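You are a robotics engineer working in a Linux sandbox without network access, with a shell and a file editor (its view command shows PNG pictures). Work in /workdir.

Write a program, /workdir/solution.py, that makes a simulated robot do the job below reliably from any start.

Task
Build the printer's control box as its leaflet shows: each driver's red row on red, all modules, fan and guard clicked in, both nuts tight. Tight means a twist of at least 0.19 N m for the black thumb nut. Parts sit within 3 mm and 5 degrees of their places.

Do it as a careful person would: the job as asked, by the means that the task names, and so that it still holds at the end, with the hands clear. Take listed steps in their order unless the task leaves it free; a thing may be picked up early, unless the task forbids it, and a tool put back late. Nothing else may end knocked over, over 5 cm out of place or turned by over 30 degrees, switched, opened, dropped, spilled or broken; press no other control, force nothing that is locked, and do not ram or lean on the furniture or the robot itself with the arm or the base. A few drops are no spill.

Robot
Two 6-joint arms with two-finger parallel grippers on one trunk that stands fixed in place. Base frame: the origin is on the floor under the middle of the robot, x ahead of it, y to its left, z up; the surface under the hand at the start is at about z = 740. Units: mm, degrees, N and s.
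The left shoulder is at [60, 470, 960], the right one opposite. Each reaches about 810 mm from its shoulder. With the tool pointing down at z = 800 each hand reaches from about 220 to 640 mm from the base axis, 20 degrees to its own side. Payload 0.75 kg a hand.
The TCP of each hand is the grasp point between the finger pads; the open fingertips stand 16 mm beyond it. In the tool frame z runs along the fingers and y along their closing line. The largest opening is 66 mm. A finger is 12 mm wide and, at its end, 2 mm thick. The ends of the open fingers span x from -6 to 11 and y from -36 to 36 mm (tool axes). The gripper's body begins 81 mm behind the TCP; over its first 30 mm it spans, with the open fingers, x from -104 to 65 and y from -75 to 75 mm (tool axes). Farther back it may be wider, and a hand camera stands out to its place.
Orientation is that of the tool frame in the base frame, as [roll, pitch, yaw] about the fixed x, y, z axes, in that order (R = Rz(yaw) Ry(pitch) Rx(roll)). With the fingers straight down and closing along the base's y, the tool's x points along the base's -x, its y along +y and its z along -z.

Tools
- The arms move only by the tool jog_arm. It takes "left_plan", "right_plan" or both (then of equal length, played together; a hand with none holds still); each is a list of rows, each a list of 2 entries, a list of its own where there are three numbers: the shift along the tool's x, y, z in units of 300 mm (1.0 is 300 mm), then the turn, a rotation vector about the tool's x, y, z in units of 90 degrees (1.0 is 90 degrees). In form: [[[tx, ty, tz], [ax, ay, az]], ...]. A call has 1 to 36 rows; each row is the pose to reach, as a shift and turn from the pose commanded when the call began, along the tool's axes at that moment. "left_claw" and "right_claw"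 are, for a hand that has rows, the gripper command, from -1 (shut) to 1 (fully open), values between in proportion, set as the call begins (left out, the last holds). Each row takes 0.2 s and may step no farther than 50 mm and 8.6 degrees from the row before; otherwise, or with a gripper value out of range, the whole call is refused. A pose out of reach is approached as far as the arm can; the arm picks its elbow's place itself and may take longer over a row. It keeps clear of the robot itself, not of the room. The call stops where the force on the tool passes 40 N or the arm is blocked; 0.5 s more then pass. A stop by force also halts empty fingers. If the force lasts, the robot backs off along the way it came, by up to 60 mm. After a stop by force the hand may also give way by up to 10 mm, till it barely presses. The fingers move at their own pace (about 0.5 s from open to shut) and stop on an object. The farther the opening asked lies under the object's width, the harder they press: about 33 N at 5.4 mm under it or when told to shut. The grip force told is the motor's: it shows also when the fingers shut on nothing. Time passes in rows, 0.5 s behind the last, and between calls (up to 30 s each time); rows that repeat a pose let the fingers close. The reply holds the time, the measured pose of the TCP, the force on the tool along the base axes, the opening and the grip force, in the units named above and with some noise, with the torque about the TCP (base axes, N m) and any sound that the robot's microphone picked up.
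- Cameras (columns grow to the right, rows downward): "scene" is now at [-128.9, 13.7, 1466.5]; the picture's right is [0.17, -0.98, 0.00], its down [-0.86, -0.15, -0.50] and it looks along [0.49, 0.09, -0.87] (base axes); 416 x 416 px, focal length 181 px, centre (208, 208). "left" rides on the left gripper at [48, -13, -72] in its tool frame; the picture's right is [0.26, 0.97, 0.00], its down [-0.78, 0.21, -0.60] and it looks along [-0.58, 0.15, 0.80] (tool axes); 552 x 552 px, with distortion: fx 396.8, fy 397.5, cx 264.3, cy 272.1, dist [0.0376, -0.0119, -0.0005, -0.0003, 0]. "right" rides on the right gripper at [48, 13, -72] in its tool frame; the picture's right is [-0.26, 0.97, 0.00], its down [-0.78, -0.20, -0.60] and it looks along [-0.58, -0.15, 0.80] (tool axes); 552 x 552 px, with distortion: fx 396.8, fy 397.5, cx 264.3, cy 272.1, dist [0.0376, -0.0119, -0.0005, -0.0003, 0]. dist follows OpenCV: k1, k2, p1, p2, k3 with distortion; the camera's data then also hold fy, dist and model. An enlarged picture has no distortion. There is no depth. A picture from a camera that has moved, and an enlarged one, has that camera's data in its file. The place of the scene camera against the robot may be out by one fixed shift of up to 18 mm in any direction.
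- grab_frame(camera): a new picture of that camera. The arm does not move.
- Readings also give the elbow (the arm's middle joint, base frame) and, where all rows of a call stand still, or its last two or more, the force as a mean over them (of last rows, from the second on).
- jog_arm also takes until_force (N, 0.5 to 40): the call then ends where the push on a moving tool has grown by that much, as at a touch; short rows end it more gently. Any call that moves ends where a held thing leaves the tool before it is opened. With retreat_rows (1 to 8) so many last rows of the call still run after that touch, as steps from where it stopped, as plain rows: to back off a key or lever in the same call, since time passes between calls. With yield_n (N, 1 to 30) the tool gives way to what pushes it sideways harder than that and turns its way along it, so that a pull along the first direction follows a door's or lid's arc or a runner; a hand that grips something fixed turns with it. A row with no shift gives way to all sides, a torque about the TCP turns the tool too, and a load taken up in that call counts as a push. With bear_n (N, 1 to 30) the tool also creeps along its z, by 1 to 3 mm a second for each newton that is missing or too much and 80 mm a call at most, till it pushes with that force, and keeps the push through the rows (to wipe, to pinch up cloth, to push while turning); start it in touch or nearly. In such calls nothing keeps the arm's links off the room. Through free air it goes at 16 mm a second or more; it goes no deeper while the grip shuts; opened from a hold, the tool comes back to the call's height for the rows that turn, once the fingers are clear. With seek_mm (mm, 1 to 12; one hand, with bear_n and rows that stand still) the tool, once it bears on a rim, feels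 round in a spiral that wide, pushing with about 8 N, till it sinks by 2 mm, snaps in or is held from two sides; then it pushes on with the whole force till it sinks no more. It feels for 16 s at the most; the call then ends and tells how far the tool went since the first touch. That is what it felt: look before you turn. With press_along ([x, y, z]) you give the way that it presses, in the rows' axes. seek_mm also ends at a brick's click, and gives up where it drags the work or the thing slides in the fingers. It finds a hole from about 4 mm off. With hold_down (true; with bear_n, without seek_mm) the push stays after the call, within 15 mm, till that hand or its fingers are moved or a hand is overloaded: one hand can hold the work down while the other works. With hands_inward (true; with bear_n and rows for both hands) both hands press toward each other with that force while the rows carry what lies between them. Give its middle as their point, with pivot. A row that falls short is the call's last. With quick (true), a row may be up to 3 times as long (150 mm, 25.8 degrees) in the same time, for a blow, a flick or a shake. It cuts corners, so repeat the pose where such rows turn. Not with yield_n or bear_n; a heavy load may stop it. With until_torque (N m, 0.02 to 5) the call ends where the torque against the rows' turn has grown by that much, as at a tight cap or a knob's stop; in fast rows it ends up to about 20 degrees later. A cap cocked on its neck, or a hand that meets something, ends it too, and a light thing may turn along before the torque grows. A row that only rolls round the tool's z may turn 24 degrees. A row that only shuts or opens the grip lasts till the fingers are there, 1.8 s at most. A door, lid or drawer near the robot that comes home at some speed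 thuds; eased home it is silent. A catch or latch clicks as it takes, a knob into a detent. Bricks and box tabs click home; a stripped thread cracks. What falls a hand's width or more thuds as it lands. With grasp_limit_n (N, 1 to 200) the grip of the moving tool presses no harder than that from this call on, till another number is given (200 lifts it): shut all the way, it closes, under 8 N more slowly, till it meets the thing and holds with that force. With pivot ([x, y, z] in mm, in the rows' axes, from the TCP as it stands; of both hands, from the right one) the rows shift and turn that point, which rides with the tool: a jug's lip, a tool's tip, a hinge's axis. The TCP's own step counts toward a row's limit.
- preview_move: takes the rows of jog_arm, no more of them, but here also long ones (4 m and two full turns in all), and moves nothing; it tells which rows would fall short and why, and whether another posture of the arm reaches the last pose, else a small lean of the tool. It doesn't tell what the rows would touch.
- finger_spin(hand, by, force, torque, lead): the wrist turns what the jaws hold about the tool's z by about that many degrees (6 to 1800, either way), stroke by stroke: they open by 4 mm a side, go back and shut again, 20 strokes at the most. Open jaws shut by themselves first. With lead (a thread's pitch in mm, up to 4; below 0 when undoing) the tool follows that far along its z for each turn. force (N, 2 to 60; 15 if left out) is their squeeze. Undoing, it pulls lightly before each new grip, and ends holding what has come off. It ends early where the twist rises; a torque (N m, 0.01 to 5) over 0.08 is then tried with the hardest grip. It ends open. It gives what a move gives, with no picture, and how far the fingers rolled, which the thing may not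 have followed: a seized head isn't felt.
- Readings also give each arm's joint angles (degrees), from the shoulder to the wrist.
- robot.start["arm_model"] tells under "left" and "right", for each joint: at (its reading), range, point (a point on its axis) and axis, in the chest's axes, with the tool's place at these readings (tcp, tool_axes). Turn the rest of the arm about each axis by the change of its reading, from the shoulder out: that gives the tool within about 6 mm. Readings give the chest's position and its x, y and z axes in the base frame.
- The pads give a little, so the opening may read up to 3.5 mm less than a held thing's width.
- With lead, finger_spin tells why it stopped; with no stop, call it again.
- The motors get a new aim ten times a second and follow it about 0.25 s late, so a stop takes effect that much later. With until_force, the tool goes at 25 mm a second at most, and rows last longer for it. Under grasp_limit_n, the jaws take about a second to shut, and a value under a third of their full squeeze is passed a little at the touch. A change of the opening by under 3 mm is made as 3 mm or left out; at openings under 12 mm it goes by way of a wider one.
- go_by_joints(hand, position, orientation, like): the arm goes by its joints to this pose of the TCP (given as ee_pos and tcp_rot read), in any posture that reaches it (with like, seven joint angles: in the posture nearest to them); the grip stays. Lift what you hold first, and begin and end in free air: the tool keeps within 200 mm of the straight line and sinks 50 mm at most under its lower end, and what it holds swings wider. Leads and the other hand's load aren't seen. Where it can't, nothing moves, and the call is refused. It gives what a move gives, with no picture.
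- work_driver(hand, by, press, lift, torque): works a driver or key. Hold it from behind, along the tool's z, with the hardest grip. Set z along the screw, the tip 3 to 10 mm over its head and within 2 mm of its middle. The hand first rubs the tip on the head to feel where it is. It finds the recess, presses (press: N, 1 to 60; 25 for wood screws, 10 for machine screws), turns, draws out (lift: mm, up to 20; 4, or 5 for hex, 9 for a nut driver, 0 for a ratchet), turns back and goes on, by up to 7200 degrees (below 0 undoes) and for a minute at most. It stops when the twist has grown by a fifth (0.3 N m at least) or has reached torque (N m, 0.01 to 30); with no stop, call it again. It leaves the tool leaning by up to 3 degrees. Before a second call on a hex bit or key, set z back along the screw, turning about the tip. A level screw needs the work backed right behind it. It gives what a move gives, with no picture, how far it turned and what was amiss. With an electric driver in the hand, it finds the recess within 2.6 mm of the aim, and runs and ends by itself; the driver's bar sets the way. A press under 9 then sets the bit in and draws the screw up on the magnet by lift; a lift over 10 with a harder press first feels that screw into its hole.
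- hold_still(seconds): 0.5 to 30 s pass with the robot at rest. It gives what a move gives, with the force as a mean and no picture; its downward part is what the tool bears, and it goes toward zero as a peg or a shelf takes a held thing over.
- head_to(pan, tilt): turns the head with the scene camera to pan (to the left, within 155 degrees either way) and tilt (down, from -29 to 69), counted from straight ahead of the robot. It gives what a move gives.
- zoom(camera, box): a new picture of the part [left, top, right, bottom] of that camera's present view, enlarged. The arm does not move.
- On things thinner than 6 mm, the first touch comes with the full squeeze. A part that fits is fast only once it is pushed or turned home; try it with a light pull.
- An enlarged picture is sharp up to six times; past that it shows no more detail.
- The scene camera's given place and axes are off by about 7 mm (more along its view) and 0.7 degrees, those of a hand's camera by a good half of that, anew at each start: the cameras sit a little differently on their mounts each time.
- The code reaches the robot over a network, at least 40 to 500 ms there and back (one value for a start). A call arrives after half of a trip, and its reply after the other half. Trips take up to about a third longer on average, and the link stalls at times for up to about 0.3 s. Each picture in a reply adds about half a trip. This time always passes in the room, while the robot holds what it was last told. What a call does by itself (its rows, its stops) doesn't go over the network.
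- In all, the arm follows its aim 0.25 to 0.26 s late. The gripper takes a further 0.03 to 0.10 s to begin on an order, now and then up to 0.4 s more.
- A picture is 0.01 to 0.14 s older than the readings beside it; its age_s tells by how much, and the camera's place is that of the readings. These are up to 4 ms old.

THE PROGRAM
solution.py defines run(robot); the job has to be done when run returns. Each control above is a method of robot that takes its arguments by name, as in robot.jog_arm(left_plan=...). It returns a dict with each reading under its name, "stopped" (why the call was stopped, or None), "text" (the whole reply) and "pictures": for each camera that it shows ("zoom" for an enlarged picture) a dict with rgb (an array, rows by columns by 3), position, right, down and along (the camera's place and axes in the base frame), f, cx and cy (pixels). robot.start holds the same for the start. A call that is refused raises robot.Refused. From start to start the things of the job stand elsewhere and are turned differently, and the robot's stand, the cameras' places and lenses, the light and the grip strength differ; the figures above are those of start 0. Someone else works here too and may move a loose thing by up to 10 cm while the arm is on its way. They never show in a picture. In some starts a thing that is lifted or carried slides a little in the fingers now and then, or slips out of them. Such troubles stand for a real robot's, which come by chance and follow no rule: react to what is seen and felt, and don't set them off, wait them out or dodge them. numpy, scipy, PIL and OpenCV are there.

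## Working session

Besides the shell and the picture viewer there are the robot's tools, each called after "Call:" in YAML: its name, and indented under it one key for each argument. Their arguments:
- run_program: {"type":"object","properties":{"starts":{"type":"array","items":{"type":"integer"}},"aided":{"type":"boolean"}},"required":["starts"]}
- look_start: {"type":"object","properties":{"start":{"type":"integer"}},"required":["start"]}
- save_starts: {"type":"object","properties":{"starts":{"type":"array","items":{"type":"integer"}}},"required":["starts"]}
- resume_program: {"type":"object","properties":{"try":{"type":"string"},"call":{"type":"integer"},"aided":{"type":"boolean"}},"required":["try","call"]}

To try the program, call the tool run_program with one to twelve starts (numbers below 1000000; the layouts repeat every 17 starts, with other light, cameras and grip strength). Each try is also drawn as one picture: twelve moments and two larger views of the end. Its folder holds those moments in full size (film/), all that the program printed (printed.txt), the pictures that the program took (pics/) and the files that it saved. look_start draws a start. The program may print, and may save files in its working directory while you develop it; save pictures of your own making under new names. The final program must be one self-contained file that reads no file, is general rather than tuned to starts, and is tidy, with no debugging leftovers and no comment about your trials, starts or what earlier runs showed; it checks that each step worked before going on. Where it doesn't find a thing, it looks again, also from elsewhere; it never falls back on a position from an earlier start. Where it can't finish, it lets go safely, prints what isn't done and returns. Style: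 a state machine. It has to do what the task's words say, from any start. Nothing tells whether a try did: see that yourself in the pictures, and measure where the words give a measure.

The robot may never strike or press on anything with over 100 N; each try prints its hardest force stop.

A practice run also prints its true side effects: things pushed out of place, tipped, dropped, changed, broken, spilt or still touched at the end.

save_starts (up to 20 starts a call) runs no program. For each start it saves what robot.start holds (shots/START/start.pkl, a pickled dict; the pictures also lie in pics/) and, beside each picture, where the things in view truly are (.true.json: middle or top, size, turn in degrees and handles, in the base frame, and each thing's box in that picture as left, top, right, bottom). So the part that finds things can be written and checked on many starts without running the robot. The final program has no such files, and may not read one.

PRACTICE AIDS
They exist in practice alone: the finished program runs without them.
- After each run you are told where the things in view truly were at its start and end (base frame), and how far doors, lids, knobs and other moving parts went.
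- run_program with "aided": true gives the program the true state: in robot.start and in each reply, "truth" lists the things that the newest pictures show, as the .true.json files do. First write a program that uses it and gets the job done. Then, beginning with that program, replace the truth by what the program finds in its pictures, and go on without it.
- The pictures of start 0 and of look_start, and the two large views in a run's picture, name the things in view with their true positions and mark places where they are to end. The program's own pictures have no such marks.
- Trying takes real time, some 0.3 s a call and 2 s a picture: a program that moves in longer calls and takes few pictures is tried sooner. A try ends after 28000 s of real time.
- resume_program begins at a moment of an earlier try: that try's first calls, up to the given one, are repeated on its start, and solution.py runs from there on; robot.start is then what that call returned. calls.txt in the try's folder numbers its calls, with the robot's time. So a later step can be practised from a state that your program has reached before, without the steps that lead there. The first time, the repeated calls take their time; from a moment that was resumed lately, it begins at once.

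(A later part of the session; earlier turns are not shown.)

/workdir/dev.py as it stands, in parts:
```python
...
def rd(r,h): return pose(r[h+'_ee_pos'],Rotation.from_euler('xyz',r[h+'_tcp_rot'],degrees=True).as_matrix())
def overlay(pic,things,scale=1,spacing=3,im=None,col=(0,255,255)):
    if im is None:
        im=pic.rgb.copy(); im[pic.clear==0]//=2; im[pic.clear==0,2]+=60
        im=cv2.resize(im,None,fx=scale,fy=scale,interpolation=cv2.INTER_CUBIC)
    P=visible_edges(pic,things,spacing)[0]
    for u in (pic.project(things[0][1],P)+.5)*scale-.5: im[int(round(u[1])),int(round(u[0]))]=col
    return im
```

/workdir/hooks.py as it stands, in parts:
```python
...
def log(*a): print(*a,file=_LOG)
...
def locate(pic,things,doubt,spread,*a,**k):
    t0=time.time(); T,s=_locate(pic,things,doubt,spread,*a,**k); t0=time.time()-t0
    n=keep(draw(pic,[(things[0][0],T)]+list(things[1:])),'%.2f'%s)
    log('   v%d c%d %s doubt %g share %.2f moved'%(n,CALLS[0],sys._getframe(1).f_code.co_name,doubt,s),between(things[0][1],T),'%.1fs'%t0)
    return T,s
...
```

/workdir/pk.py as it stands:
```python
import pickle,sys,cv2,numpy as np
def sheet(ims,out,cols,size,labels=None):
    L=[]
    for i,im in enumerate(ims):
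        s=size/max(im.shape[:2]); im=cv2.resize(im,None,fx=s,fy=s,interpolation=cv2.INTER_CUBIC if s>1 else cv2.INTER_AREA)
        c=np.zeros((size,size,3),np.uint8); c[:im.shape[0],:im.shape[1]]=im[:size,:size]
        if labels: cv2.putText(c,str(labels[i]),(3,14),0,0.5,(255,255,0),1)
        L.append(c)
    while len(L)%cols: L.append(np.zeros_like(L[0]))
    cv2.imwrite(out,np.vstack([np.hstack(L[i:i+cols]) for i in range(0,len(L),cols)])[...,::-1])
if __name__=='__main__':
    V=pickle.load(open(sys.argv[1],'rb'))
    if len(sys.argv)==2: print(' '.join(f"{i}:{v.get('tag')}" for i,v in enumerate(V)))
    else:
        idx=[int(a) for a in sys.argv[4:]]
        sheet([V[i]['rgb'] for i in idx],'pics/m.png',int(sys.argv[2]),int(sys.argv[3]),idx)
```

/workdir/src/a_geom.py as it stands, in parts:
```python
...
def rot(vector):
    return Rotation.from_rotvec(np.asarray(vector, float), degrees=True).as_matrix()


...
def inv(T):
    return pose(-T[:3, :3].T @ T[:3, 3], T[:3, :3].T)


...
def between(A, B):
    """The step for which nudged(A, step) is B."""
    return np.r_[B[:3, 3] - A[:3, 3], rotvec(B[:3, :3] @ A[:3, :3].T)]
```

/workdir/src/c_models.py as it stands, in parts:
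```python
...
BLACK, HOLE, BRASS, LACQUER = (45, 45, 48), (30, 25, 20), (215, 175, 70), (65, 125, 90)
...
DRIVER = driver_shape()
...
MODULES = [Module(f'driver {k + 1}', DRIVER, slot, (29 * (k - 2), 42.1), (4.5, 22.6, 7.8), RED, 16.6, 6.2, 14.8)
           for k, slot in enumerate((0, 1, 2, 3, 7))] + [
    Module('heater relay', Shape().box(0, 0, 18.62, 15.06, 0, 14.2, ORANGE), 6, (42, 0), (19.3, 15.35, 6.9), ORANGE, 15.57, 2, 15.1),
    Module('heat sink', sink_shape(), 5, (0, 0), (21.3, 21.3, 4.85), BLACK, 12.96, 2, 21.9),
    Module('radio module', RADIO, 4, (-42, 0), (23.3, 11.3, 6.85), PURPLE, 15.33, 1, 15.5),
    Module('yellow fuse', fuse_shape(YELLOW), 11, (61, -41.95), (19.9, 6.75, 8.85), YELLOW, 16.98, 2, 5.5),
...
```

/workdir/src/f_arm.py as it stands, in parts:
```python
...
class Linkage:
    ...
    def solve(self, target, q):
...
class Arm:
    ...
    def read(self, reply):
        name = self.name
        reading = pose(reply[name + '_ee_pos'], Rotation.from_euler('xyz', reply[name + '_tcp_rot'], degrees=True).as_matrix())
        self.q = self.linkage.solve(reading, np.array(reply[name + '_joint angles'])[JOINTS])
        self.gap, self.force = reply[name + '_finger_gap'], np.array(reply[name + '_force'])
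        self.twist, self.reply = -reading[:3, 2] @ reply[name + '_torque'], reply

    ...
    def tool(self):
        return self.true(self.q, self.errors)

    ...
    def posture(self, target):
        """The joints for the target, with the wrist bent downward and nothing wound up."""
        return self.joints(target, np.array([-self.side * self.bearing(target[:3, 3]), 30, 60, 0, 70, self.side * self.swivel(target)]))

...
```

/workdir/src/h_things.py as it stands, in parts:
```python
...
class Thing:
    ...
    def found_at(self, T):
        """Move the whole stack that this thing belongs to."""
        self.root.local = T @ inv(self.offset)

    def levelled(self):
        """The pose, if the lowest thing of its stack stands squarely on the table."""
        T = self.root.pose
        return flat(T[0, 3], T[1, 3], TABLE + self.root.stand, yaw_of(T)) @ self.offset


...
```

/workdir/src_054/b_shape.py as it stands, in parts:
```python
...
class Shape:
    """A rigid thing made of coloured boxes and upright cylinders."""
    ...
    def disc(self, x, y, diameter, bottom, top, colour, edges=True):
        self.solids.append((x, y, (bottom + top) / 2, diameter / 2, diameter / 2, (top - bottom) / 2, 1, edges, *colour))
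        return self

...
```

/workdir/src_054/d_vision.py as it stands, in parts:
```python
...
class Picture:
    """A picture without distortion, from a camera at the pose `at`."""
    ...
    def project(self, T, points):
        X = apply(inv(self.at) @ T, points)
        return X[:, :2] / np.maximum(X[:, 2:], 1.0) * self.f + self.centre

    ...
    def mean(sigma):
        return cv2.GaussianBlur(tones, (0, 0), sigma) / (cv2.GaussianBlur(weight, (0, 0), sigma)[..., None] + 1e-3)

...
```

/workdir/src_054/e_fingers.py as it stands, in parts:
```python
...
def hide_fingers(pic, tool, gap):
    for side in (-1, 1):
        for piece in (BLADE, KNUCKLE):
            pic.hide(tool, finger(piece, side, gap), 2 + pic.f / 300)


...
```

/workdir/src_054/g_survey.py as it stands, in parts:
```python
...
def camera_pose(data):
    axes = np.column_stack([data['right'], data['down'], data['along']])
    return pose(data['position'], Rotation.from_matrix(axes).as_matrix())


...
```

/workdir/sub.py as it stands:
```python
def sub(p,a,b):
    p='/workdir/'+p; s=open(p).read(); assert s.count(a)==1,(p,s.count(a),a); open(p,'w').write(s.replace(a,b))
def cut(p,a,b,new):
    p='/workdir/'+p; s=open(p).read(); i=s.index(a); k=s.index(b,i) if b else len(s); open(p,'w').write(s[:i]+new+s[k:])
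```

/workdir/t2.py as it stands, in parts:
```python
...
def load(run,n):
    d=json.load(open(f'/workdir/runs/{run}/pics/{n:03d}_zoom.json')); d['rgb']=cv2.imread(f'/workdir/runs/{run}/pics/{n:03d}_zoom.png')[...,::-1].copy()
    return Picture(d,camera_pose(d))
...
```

```bash
cd /workdir && for r in 047_start4 048_start4 054_start1; do ./L $r | grep -B5 -A3 -i -E "left the tool|thud" | cut -c1-220; echo; done; ./L 056_start27 | grep -A12 "grasp hood" | cut -c1-150;  ./L 056_start27 | grep -B1 -A4 "c160 look" | cut -c1-150; ./L 055_start0 | grep -B2 -A6 "c502 look_in_hand doubt 2" | cut -c1-150
```

```text
 <683 jog_arm> left hand out of reach, approached as far as the arm can: row 1 (row 1: joint 6 at its end (1 is at the shoulder); short by 1.0 mm and 5.0 degrees)
 c683 l rest proud [9.39 -9.41 5.83] F[9 -3 1] gap 23.7/33
 c684 l claw 40 proud [13.73 -15.89 5.74] F[6 -8 1] gap 39.8/0
 <685 jog_arm> left hand out of reach, approached as far as the arm can: row 1 (row 1: joint 6 at its end (1 is at the shoulder); short by 1.0 mm and 12.0 degrees)
 roll 25.2 -> -175.3 (-0.1) proud [13.05 -15.97 4.63] F [5.8 -8.5 0.4] T [0.3, 0.16, 0.09] gap 39.8 None
 <686 jog_arm> stopped in row 2 (left hand): the held thing left the tool; the commanded pose is now the measured one
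 c686 l claw 0 proud [16.81 -14.69 7.42] F[0 -2 -1] gap 0.0/26

 roll 5.0 -> -103.1 (-4.4) proud [-4.31 -3.14 5.82] F [5.8 -4.3 -6.5] T [0.35, 0.05, 0.13] gap 23.9 None
 roll 5.0 -> -108.1 (-5.0) proud [-4.38 -2.45 6.08] F [3 -1 -8.7] T [0.18, -0.09, 0.23] gap 23.9 None
 roll 5.0 -> -114.1 (-6.0) proud [-4.37 -2.19 6.23] F [2.3 2.4 -7.3] T [0.0, -0.18, -0.1] gap 23.0 None
 roll 5.0 -> -119.1 (-5.0) proud [-4.04 -2.7 6.21] F [-0.5 4.5 -9.8] T [-0.26, -0.37, -0.05] gap 22.1 None
 roll 5.0 -> -123.9 (-4.8) proud [-3.81 -3.02 6.28] F [3.3 -2.3 -8.3] T [0.22, -0.04, 0.04] gap 21.4 None
 <699 jog_arm> stopped in row 3 (left hand): the held thing left the tool; the commanded pose is now the measured one
 roll 5.0 -> -128.9 (-5.0) proud [-3.77 -0.35 6.79] F [-0.3 0.3 -1.9] T [-0.04, -0.1, -0.03] gap 0.0 stopped in row 3 (left hand): the held thing left the tool; the commanded pose is now the measured one
 c700 l rest proud [-3.3 0.63 7.78] F[-2 2 -7] gap 0.0/24
 c701 l claw 40 proud [-2.97 0.83 8.16] F[1 -2 -5] gap 40.0/0
 c702 l move err [2.32 -2.5 7.73 -0.78 -0.65 0.09] proud [-0.24 3.57 60.88] F[0 0 -9] gap 40.0/0

-- recover left nut 
 c736 r rest F[-11 -7 -5] gap 24.8/33
 c737 r move err [-0.37 -0.34 0.66 -0.17 0.16 -0.28] F[-2 -1 -7] gap 24.8/33
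 v217 c738 look_in_hand doubt 2 share 0.06 moved [0.66 -0.25 0.05 -0.1 -0.35 0.04] 0.0s
 v218 c738 look_in_hand doubt 8 share 0.08 moved [1.77 -0.12 -0.48 -0.05 -2.87 0.06] 0.4s
 <739 jog_arm> heard: thud
 c739 r claw 39.4 F[10 4 3] gap 39.7/0
 c740 r move err [0.22 0.29 -2.05 0.11 -0.18 0.18] F[-19 -12 -8] gap 39.7/0
== state refind at call 740

-- grasp hood 
 c209 l slide [1.44 -4.99 -12.79] F[-19 6 2] gap 58.9/0
 c210 l slide [2.16 -2.07 -5.89] F[-19 5 3] gap 58.9/0
 c211 l slide [0.37 -1.46 -2.88] F[-19 6 4] gap 58.9/0
 c212 l rest F[20 -7 2] gap 46.4/27
 c213 l move err [-0.91 0.59 -4.73 0.18 0.4 0.04] F[-1 0 -9] gap 46.4/27
 v66 c214 look_in_hand doubt 2 share 0.56 moved [-1.13 0.14 0.46 0.05 -0.04 -0.01] 0.6s
-- carry hood 
 c215 l move err [-1.07 2.03 -0.58 0.02 -0.49 -0.08] F[2 -3 4] gap 46.4/27
 v67 c216 look_in_hand doubt 2 share 0.48 moved [1.12 -0.44 4.14 0.38 0.34 0.09] 0.5s
== state offer at call 216
-- offer hood 
 c217 l move err [-1.35 -2.34 -0.04 0.14 0.18 -0.14] proud [4.27 6.76 32.08] F[2 -3 4] gap 46.4/27
 c159 r move err [0.24 0.52 3.02 0.22 -0.09 0.17] F[21 18 -7] gap 12.2/27
 v46 c160 look_in_hand doubt 2 share 0.34 moved [-0.78 -0.1 1.21 -0.05 0.82 0.09] 0.4s
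 v47 c160 look_in_hand doubt 3 share 0.70 moved [-2.96 -0.16 -0.72 0.03 -0.1 -0.08] 0.4s
 v48 c160 look_in_hand doubt 8 share 0.91 moved [-2.9 -0.12 -1.16 0.09 -0.67 -0.27] 0.5s
-- carry right sleeve 
 c161 r move err [3.11 -2.42 -2.34 -0.24 -0.11 -0.2] proud [2.57 3.19 47.34] F[4 3 4] gap 12.2/27
== state offer at call 161
-- offer right sleeve 
-- carry fan 
 c501 l move err [1.04 -0.3 0.67 -0.14 0.23 0.21] F[1 11 1] gap 38.7/33
 v122 c502 look_in_hand doubt 2 share 0.27 moved [0.21 -0.02 -0.04 0.05 -1.54 -0.51] 0.8s
 v123 c502 look_in_hand doubt 3 share 0.23 moved [-1.86 -0.02 -2.09 0.4 -5.96 -0.98] 0.6s
 v124 c502 look_in_hand doubt 8 share 0.72 moved [4.47 0.12 3.11 -0.45 3.61 -0.06] 0.9s
 v125 c502 look doubt 10 share 0.55 moved [-0.8 2.31 -0.15 -0.01 0.16 0.05] 0.6s
== state offer at call 502
-- offer fan 
 c503 l move err [-1.47 -0.74 -0.21 -0.02 0.02 -0.04] proud [-8.21 4.21 29.5] F[-2 8 3] gap 38.7/33
```

```bash
cd /workdir && ls runs/056_start17/pics | sed -n '60,66p'; f=$(ls runs/056_start17/pics/*.json | sed -n 60p); cat $f; echo; sed -n '286,290p' runs/056_start17/calls.txt | cut -c1-200; cat dev.py; cat st.py; du -sh runs
```

```text
061_zoom.png
064_zoom.json
064_zoom.png
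067_zoom.json
067_zoom.png
070_zoom.json
070_zoom.png
{"position": [500.0, -128.7, 916.6], "right": [-0.3114, 0.9333, 0.179], "down": [0.4643, -0.0149, 0.8855], "along": [0.8291, 0.3588, -0.4287], "f": 402.8, "cx": 264.3, "cy": 271.8, "age_s": 0.097}
286 641.0 s jog_arm
287 643.5 s jog_arm
288 643.8 s zoom
289 652.5 s jog_arm
290 654.3 s jog_arm
import pickle,glob,time,sys
for _f in sorted(glob.glob('/workdir/src/*.py')): exec(compile(open(_f).read(),_f,'exec'))
from pk import sheet
np.set_printoptions(precision=2,suppress=True,linewidth=170)
def rd(r,h): return pose(r[h+'_ee_pos'],Rotation.from_euler('xyz',r[h+'_tcp_rot'],degrees=True).as_matrix())
def overlay(pic,things,scale=1,spacing=3,im=None,col=(0,255,255)):
    if im is None:
        im=pic.rgb.copy(); im[pic.clear==0]//=2; im[pic.clear==0,2]+=60
        im=cv2.resize(im,None,fx=scale,fy=scale,interpolation=cv2.INTER_CUBIC)
    P=visible_edges(pic,things,spacing)[0]
    for u in (pic.project(things[0][1],P)+.5)*scale-.5: im[int(round(u[1])),int(round(u[0]))]=col
    return im
import re,glob,sys,numpy as np
np.set_printoptions(precision=2,suppress=True)
rows={}
for f in sorted(sum([glob.glob('runs/%s*/log.txt'%a) for a in sys.argv[1:]],[])):
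    L=open(f).read().split('\n')
    for i,l in enumerate(L):
        if 'close_in' in l and 'proud' in l:
            P=[np.array(re.search(r'proud \[([^]]*)\]',x).group(1).split(),float) for x in L[i-4:i] if 'proud' in x]
            if len(P)==4: rows.setdefault(l.split()[1],[]).append(np.r_[np.array(re.search(r'miss \[([^]]*)\]',l).group(1).split(),float)])
for k,v in rows.items():
    v=np.array(v); print(k,len(v),v.mean(0),v.std(0)); print(np.corrcoef(v.T))
1.8G	runs
```

```bash
cd /workdir && cat > off.py <<'E'
from dev import *
import json,re,os
from PIL import Image
def _gl():
    G={'m%d'%k:m for k,m in enumerate(MODULES)}; G['DRIVER']=DRIVER
    for k,v in list(sys.modules['dev'].__dict__.items()):
        if isinstance(v,type): G['c'+k]=v
    return G
def state(run,call):
    G=_gl()
    class U(pickle.Unpickler):
        def persistent_load(s,k): return None if k=='robot' else G[k]
    return U(open('/workdir/runs/%s/state_%d.pkl'%(run,call),'rb')).load()[0]
def states(run): return sorted(int(re.findall(r'_(\d+).pkl',f)[0]) for f in glob.glob('/workdir/runs/%s/state_*.pkl'%run))
def data(run,call):
    d=json.load(open('/workdir/runs/%s/pics/%03d_zoom.json'%(run,call))); d['rgb']=np.array(Image.open('/workdir/runs/%s/pics/%03d_zoom.png'%(run,call)).convert('RGB')); return d
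_NM={}
def nominal(run,name):
    if (run,name) not in _NM:
        for c in states(run):
            r=getattr(state(run,c),name).reply
            if 'zoom' in r.get('pictures',{}): _NM[run,name]=inv(rd(r,name))@camera_pose(r['pictures']['zoom']); break
    return _NM[run,name]
def pic_at(run,call,arm,gap):
    d=data(run,call); reading=camera_pose(d)@inv(nominal(run,arm.name))
    arm.q=arm.linkage.solve(reading,arm.posture(reading)); arm.gap=gap
    pic=Picture(d,arm.tool@arm.mount); hide_fingers(pic,arm.tool,gap); return pic
E
cat > n1.py <<'E'
from off import *
cases=[]
for run in ('056_start17','056_start27','055_start1','055_start0','055_start8'):
    L=open('runs/%s/log.txt'%run).read()
    for m in re.finditer(r'== state approach at call (\d+)\n-- approach (\w+) nut (\w)[^\n]*\n(?:[^\n-][^\n]*\n){3,6}?-- grasp',L):
        c=re.findall(r'c(\d+) look doubt 3',m[0])
        if c: cases.append((run,int(m[1]),int(c[0])))
print(cases)
ims=[]
for run,s,c in cases:
    j=state(run,s); arm=j.arm; nut=j.part
    try: pic=pic_at(run,c,arm,39.6)
    except KeyError: continue
    T0,_=locate(pic,[(nut.shape,nut.levelled())],20,(20,20,1.5,.5,.5,5)); nut.found_at(T0); T0=nut.levelled(); out=''
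    for D in (25.4,24.8,24.2,23.6):
        sh=Shape().disc(0,0,D,0,14,BLACK).disc(0,0,9.9,14,14.02,(150,105,40)).disc(0,0,6.8,14,14.04,HOLE)
        T,share=locate(pic,[(sh,T0)],3,(3,3,1.5,.5,.5,1)); out+=' %.2f %s'%(share,np.round(between(T0,T)[:3],1))
    print(run,c,out)
    im=overlay(pic,[(nut.shape,T0)],3); u=(pic.project(T0,[(0,0,7)])[0]*3).astype(int); ims.append(im[max(u[1]-200,0):u[1]+200,u[0]-200:u[0]+200])
ims=[cv2.resize(i,(400,400)) for i in ims[:8]]
cv2.imwrite('pics/m.png',np.vstack([np.hstack(ims[:4]),np.hstack(ims[4:8])])[...,::-1])
E
python n1.py
```

```text
[('056_start17', 219, 223), ('056_start17', 241, 245), ('056_start17', 262, 266), ('056_start27', 233, 237), ('056_start27', 255, 260), ('055_start1', 204, 208), ('055_start1', 227, 231), ('055_start1', 334, 338), ('055_start1', 356, 360), ('055_start0', 206, 210), ('055_start0', 229, 233), ('055_start0', 336, 340), ('055_start0', 358, 362), ('055_start8', 194, 198), ('055_start8', 217, 221)]Traceback (most recent call last):
  File "/workdir/n1.py", line 12, in <module>
    try: pic=pic_at(run,c,arm,39.6)
             ~~~~~~^^^^^^^^^^^^^^^^
  File "/workdir/off.py", line 25, in pic_at
    d=data(run,call); reading=camera_pose(d)@inv(nominal(run,arm.name))
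  File "/workdir/off.py", line 16, in data
    d=json.load(open('/workdir/runs/%s/pics/%03d_zoom.json'%(run,call))); d['rgb']=np.array(Image.open('/workdir/runs/%s/pics/%03d_zoom.png'%(run,call)).convert('RGB')); return d
                ~~~~^^^^^^^^^^^^^^^^^^^^^^^^^^^^^^^^^^^^^^^^^^^^^^^^^^^
FileNotFoundError: [Errno 2] No such file or directory: '/workdir/runs/056_start17/pics/223_zoom.json'
```

```bash
cd /workdir && ls runs/056_start17/pics | grep png | tr '\n' ' ' | cut -c1-900; grep -c zoom runs/056_start17/calls.txt; grep zoom runs/056_start17/calls.txt | head -50 | cut -d' ' -f1 | tr '\n' ' '
```

```text
000_left.png 000_right.png 000_scene.png 005_scene.png 006_zoom.png 007_zoom.png 008_zoom.png 009_zoom.png 010_zoom.png 011_zoom.png 012_zoom.png 013_zoom.png 016_zoom.png 018_zoom.png 020_zoom.png 023_zoom.png 025_zoom.png 028_zoom.png 030_zoom.png 033_zoom.png 036_zoom.png 039_zoom.png 042_zoom.png 044_zoom.png 047_zoom.png 050_zoom.png 054_zoom.png 056_zoom.png 058_zoom.png 061_zoom.png 064_zoom.png 067_zoom.png 070_zoom.png 072_zoom.png 075_zoom.png 078_zoom.png 081_zoom.png 083_zoom.png 086_zoom.png 088_zoom.png 092_zoom.png 095_zoom.png 097_zoom.png 104_zoom.png 106_zoom.png 109_zoom.png 117_zoom.png 125_zoom.png 130_zoom.png 136_zoom.png 140_zoom.png 142_zoom.png 148_zoom.png 151_zoom.png 153_zoom.png 162_zoom.png 168_zoom.png 174_zoom.png 179_zoom.png 182_zoom.png 184_zoom.png 190_zoom.png 193_zoom.png 195_zoom.png 201_zoom.png 207_zoom.png 212_zoom.png 216_zoom.png 218_zoom.png 
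205
5 6 7 8 9 10 11 12 14 16 18 20 22 24 26 28 30 32 34 36 38 40 43 45 47 49 51 53 55 57 59 61 63 65 67 69 72 74 76 82 84 86 94 100 105 110 113 115 121 123 
```

```bash
cd /workdir && ls runs/056_start17/pics | grep -c "zoom.png"; python - <<'E'
from sub import *
cut('off.py','def data(','_NM=','''def data(run,call):
    calls=[int(l.split()[0]) for l in open('/workdir/runs/%s/calls.txt'%run) if l.strip().endswith('zoom')]
    files=sorted(glob.glob('/workdir/runs/%s/pics/*_zoom.json'%run),key=lambda f:int(os.path.basename(f).split('_')[0]))
    f=files[calls.index(call)-len(calls)]
    d=json.load(open(f)); d['rgb']=np.array(Image.open(f[:-4]+'png').convert('RGB')); return d
''')
E
python n1.py | tail -n +2
```

```text
205Traceback (most recent call last):
  File "/workdir/n1.py", line 21, in <module>
    cv2.imwrite('pics/m.png',np.vstack([np.hstack(ims[:4]),np.hstack(ims[4:8])])[...,::-1])
                                        ~~~~~~~~~^^^^^^^^^
    return _nx.concatenate(arrs, 1, dtype=dtype, casting=casting)
           ~~~~~~~~~~~~~~~^^^^^^^^^^^^^^^^^^^^^^^^^^^^^^^^^^^^^^^
ValueError: need at least one array to concatenate
```

```bash
cd /workdir && python - <<'E'
from sub import *
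cut('off.py','_NM=','def pic_at','''def nominal(run,arm): return inv(arm.linkage.tool)@camera_pose(json.load(open('/workdir/runs/%s/pics/000_%s.json'%(run,arm.name))))
''')
sub('off.py','nominal(run,arm.name)','nominal(run,arm)')
E
python n1.py | tail -n +2
```

```text
056_start17 223  0.52 [ 0.   0.  -1.9] 0.51 [-0.3 -0.1 -1.4] 0.51 [-0.2 -0.1 -1.5] 0.49 [-0.8 -0.4 -0.7]
056_start17 245  0.53 [ 0.  -0.  -1.4] 0.50 [-0.3  0.2 -0.8] 0.50 [ 0.2 -0.1 -1.6] 0.47 [-0.1  0.1 -0.9]
056_start17 266  0.51 [ 0.   0.  -1.7] 0.49 [-0.  -0.1 -1.4] 0.47 [-0.1 -0.2 -1.2] 0.45 [-0.1 -0.2 -0.9]
056_start27 237  0.58 [ 0.   0.  -1.6] 0.56 [-0.9 -0.4 -0.4] 0.51 [-1.6 -0.7  0.5] 0.45 [-2.3 -1.   1.2]
056_start27 260  0.53 [ 0.1  0.  -1.6] 0.53 [ 0.2  0.1 -1.3] 0.53 [ 0.2  0.1 -1.3] 0.51 [ 0.6  0.3 -0.6]
055_start1 208  0.57 [-0.  -0.  -2.1] 0.56 [-0.9 -0.3 -0.6] 0.51 [-1.5 -0.5  0.3] 0.46 [-1.2 -0.4  0. ]
055_start1 231  0.53 [-0.  0. -1.] 0.52 [-0.   0.1 -0.8] 0.51 [-0.   0.2 -0.6] 0.47 [-0.   0.5  0. ]
055_start1 338  0.56 [-0. -0. -2.] 0.54 [-0.9 -0.5 -1.1] 0.51 [-1.1 -0.6 -0.8] 0.49 [-1.4 -0.6 -0.5]
055_start1 360  0.58 [ 0.   0.  -2.7] 0.57 [-0.3 -0.5 -1.6] 0.56 [-0.3 -0.7 -1.3] 0.51 [-0.5 -1.3 -0.1]
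055_start0 210  0.57 [-0. -0. -1.] 0.55 [-0.7 -0.2 -0.2] 0.52 [-0.6 -0.3 -0.2] 0.51 [-0.8 -0.4  0.1]
055_start0 233  0.53 [-0.  -0.  -1.1] 0.52 [ 0.   0.4 -0.5] 0.51 [-0.1  0.6 -0.2] 0.47 [0.  1.1 0.7]
055_start0 340  0.56 [-0.  0. -1.] 0.53 [-0.7 -0.3 -0.2] 0.51 [-1.  -0.4  0.1] 0.50 [-0.8 -0.3 -0.1]
055_start0 362  0.54 [-0. -0. -2.] 0.53 [-0.  -0.6 -1.1] 0.52 [ 0.1 -0.6 -1. ] 0.49 [ 0.1 -1.2 -0.1]
055_start8 198  0.55 [ 0.   0.  -0.7] 0.55 [-1.4 -0.7  0.4] 0.52 [-2.7 -1.2  1.3] 0.47 [-3.2 -1.2  1.7]
055_start8 221  0.45 [-0.   0.  -0.9] 0.44 [-0.3  0.4  0.1] 0.41 [-0.5  0.6  0.5] 0.39 [-0.5  0.5  0.5]
```

View /workdir/pics/m.png

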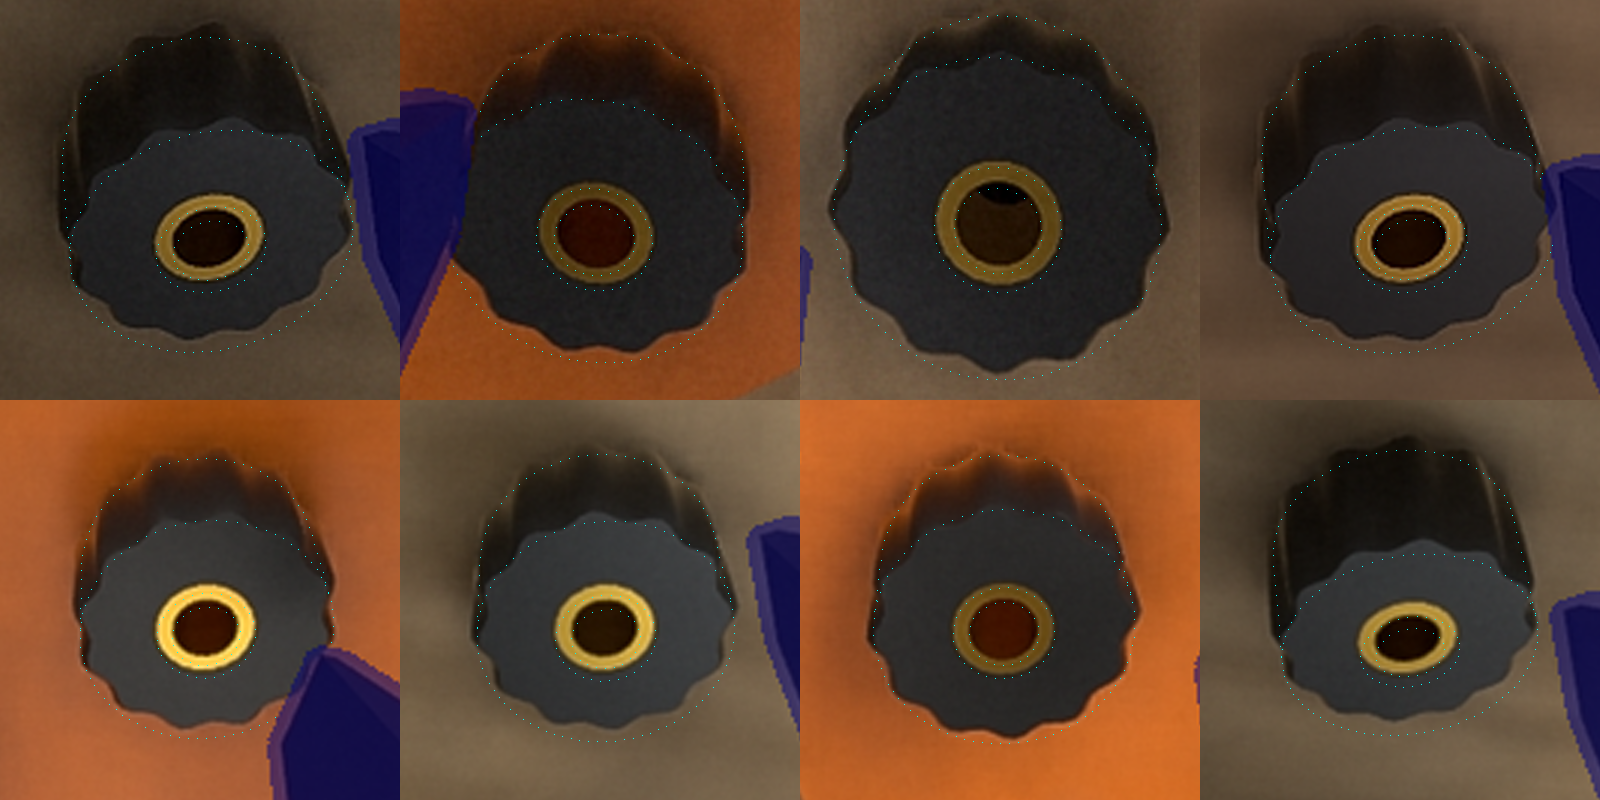

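```bash
cd /workdir && cat > n2.py <<'E'
from off import *
cases=[]
for run in ('056_start17','056_start27','055_start1','055_start0','055_start8'):
    L=open('runs/%s/log.txt'%run).read()
    for m in re.finditer(r'== state approach at call (\d+)\n-- approach (\w+) nut (\w)[^\n]*\n(?:[^\n-][^\n]*\n){3,6}?-- grasp',L):
        c=re.findall(r'c(\d+) look doubt 3',m[0])
        if c:
            j=state(run,int(m[1])); pic=pic_at(run,int(c[0]),j.arm,39.6); nut=j.part
            T0,_=locate(pic,[(nut.shape,nut.levelled())],20,(20,20,1.5,.5,.5,5)); nut.found_at(T0); cases.append((pic,nut.levelled()))
def lobed(core,lobe,a,b):
    s=Shape().disc(0,0,core,0,14,BLACK)
    for k in range(12): s.disc(*(rot((0,0,30*k))@((26-lobe)/2,0,0))[:2],lobe,0,14,BLACK)
    return s
for D,e,a,b in ((25.4,1,9.9,6.8),(24.4,1,9.9,6.8),(24.4,1,9.7,6.6),(24.4,0,9.9,6.8),(24.4,0,9.7,6.6),(24.4,0,9.9,6.4),(24.4,0,9.6,6.4),(24.4,0,9.8,6.6)):
    sh=Shape().disc(0,0,D,0,14,BLACK,e).disc(0,0,a,14,14.02,(190,145,50)).disc(0,0,b,14,14.04,HOLE)
    R=[]
    for pic,T0 in cases:
        T,share=locate(pic,[(sh,T0)],3,(3,3,1.5,.5,.5,1)); R.append(np.r_[share,between(T0,T)[2]])
    R=np.array(R); print(D,e,a,b,R.mean(0),R.std(0),np.round(R[:,1],1))
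E
python n2.py
```

```text
25.4 1 9.9 6.8 [ 0.54 -1.5 ] [0.03 0.54] [-1.8 -1.5 -1.7 -1.6 -1.6 -2.1 -1.  -2.  -2.6 -1.  -1.1 -1.  -2.  -0.7 -0.9]
24.4 1 9.9 6.8 [ 0.51 -0.56] [0.03 0.76] [-1.6 -1.6 -1.2  0.2 -1.3  0.  -0.7 -0.8 -1.4 -0.2 -0.4 -0.1 -0.9  1.   0.4]
24.4 1 9.7 6.6 [0.54 0.45] [0.03 0.5 ] [-0.3  0.4  0.2  0.8  0.1  0.6  0.6 -0.4 -0.1  0.7  0.8  0.7  0.   1.1  1.4]
24.4 0 9.9 6.8 [ 0.95 -1.65] [0.04 0.51] [-2.1 -2.  -1.9 -1.9 -1.6 -2.1 -1.3 -2.3 -1.8 -1.7 -1.2 -1.6 -2.1 -0.9 -0.4]
24.4 0 9.7 6.6 [ 0.96 -0.27] [0.04 0.52] [-0.8 -0.4 -0.1 -0.5 -0.2 -0.8  0.3 -1.2 -0.3 -0.4  0.2 -0.4 -0.7  0.1  1.1]
24.4 0 9.9 6.4 [ 0.92 -0.94] [0.04 0.5 ] [-1.4 -1.3 -1.3 -1.2 -0.8 -1.3 -0.6 -1.7 -1.  -0.9 -0.5 -0.9 -1.2 -0.3  0.3]
24.4 0 9.6 6.4 [0.96 0.64] [0.04 0.57] [ 0.2  0.6  0.9  0.4  0.8  0.2  1.3 -0.5  0.7  0.4  1.2  0.4  0.2  0.8  2.1]
24.4 0 9.8 6.6 [ 0.96 -0.77] [0.04 0.51] [-1.2 -1.  -0.7 -1.  -0.7 -1.3 -0.2 -1.6 -0.9 -0.8 -0.3 -0.8 -1.2 -0.3  0.5]
```

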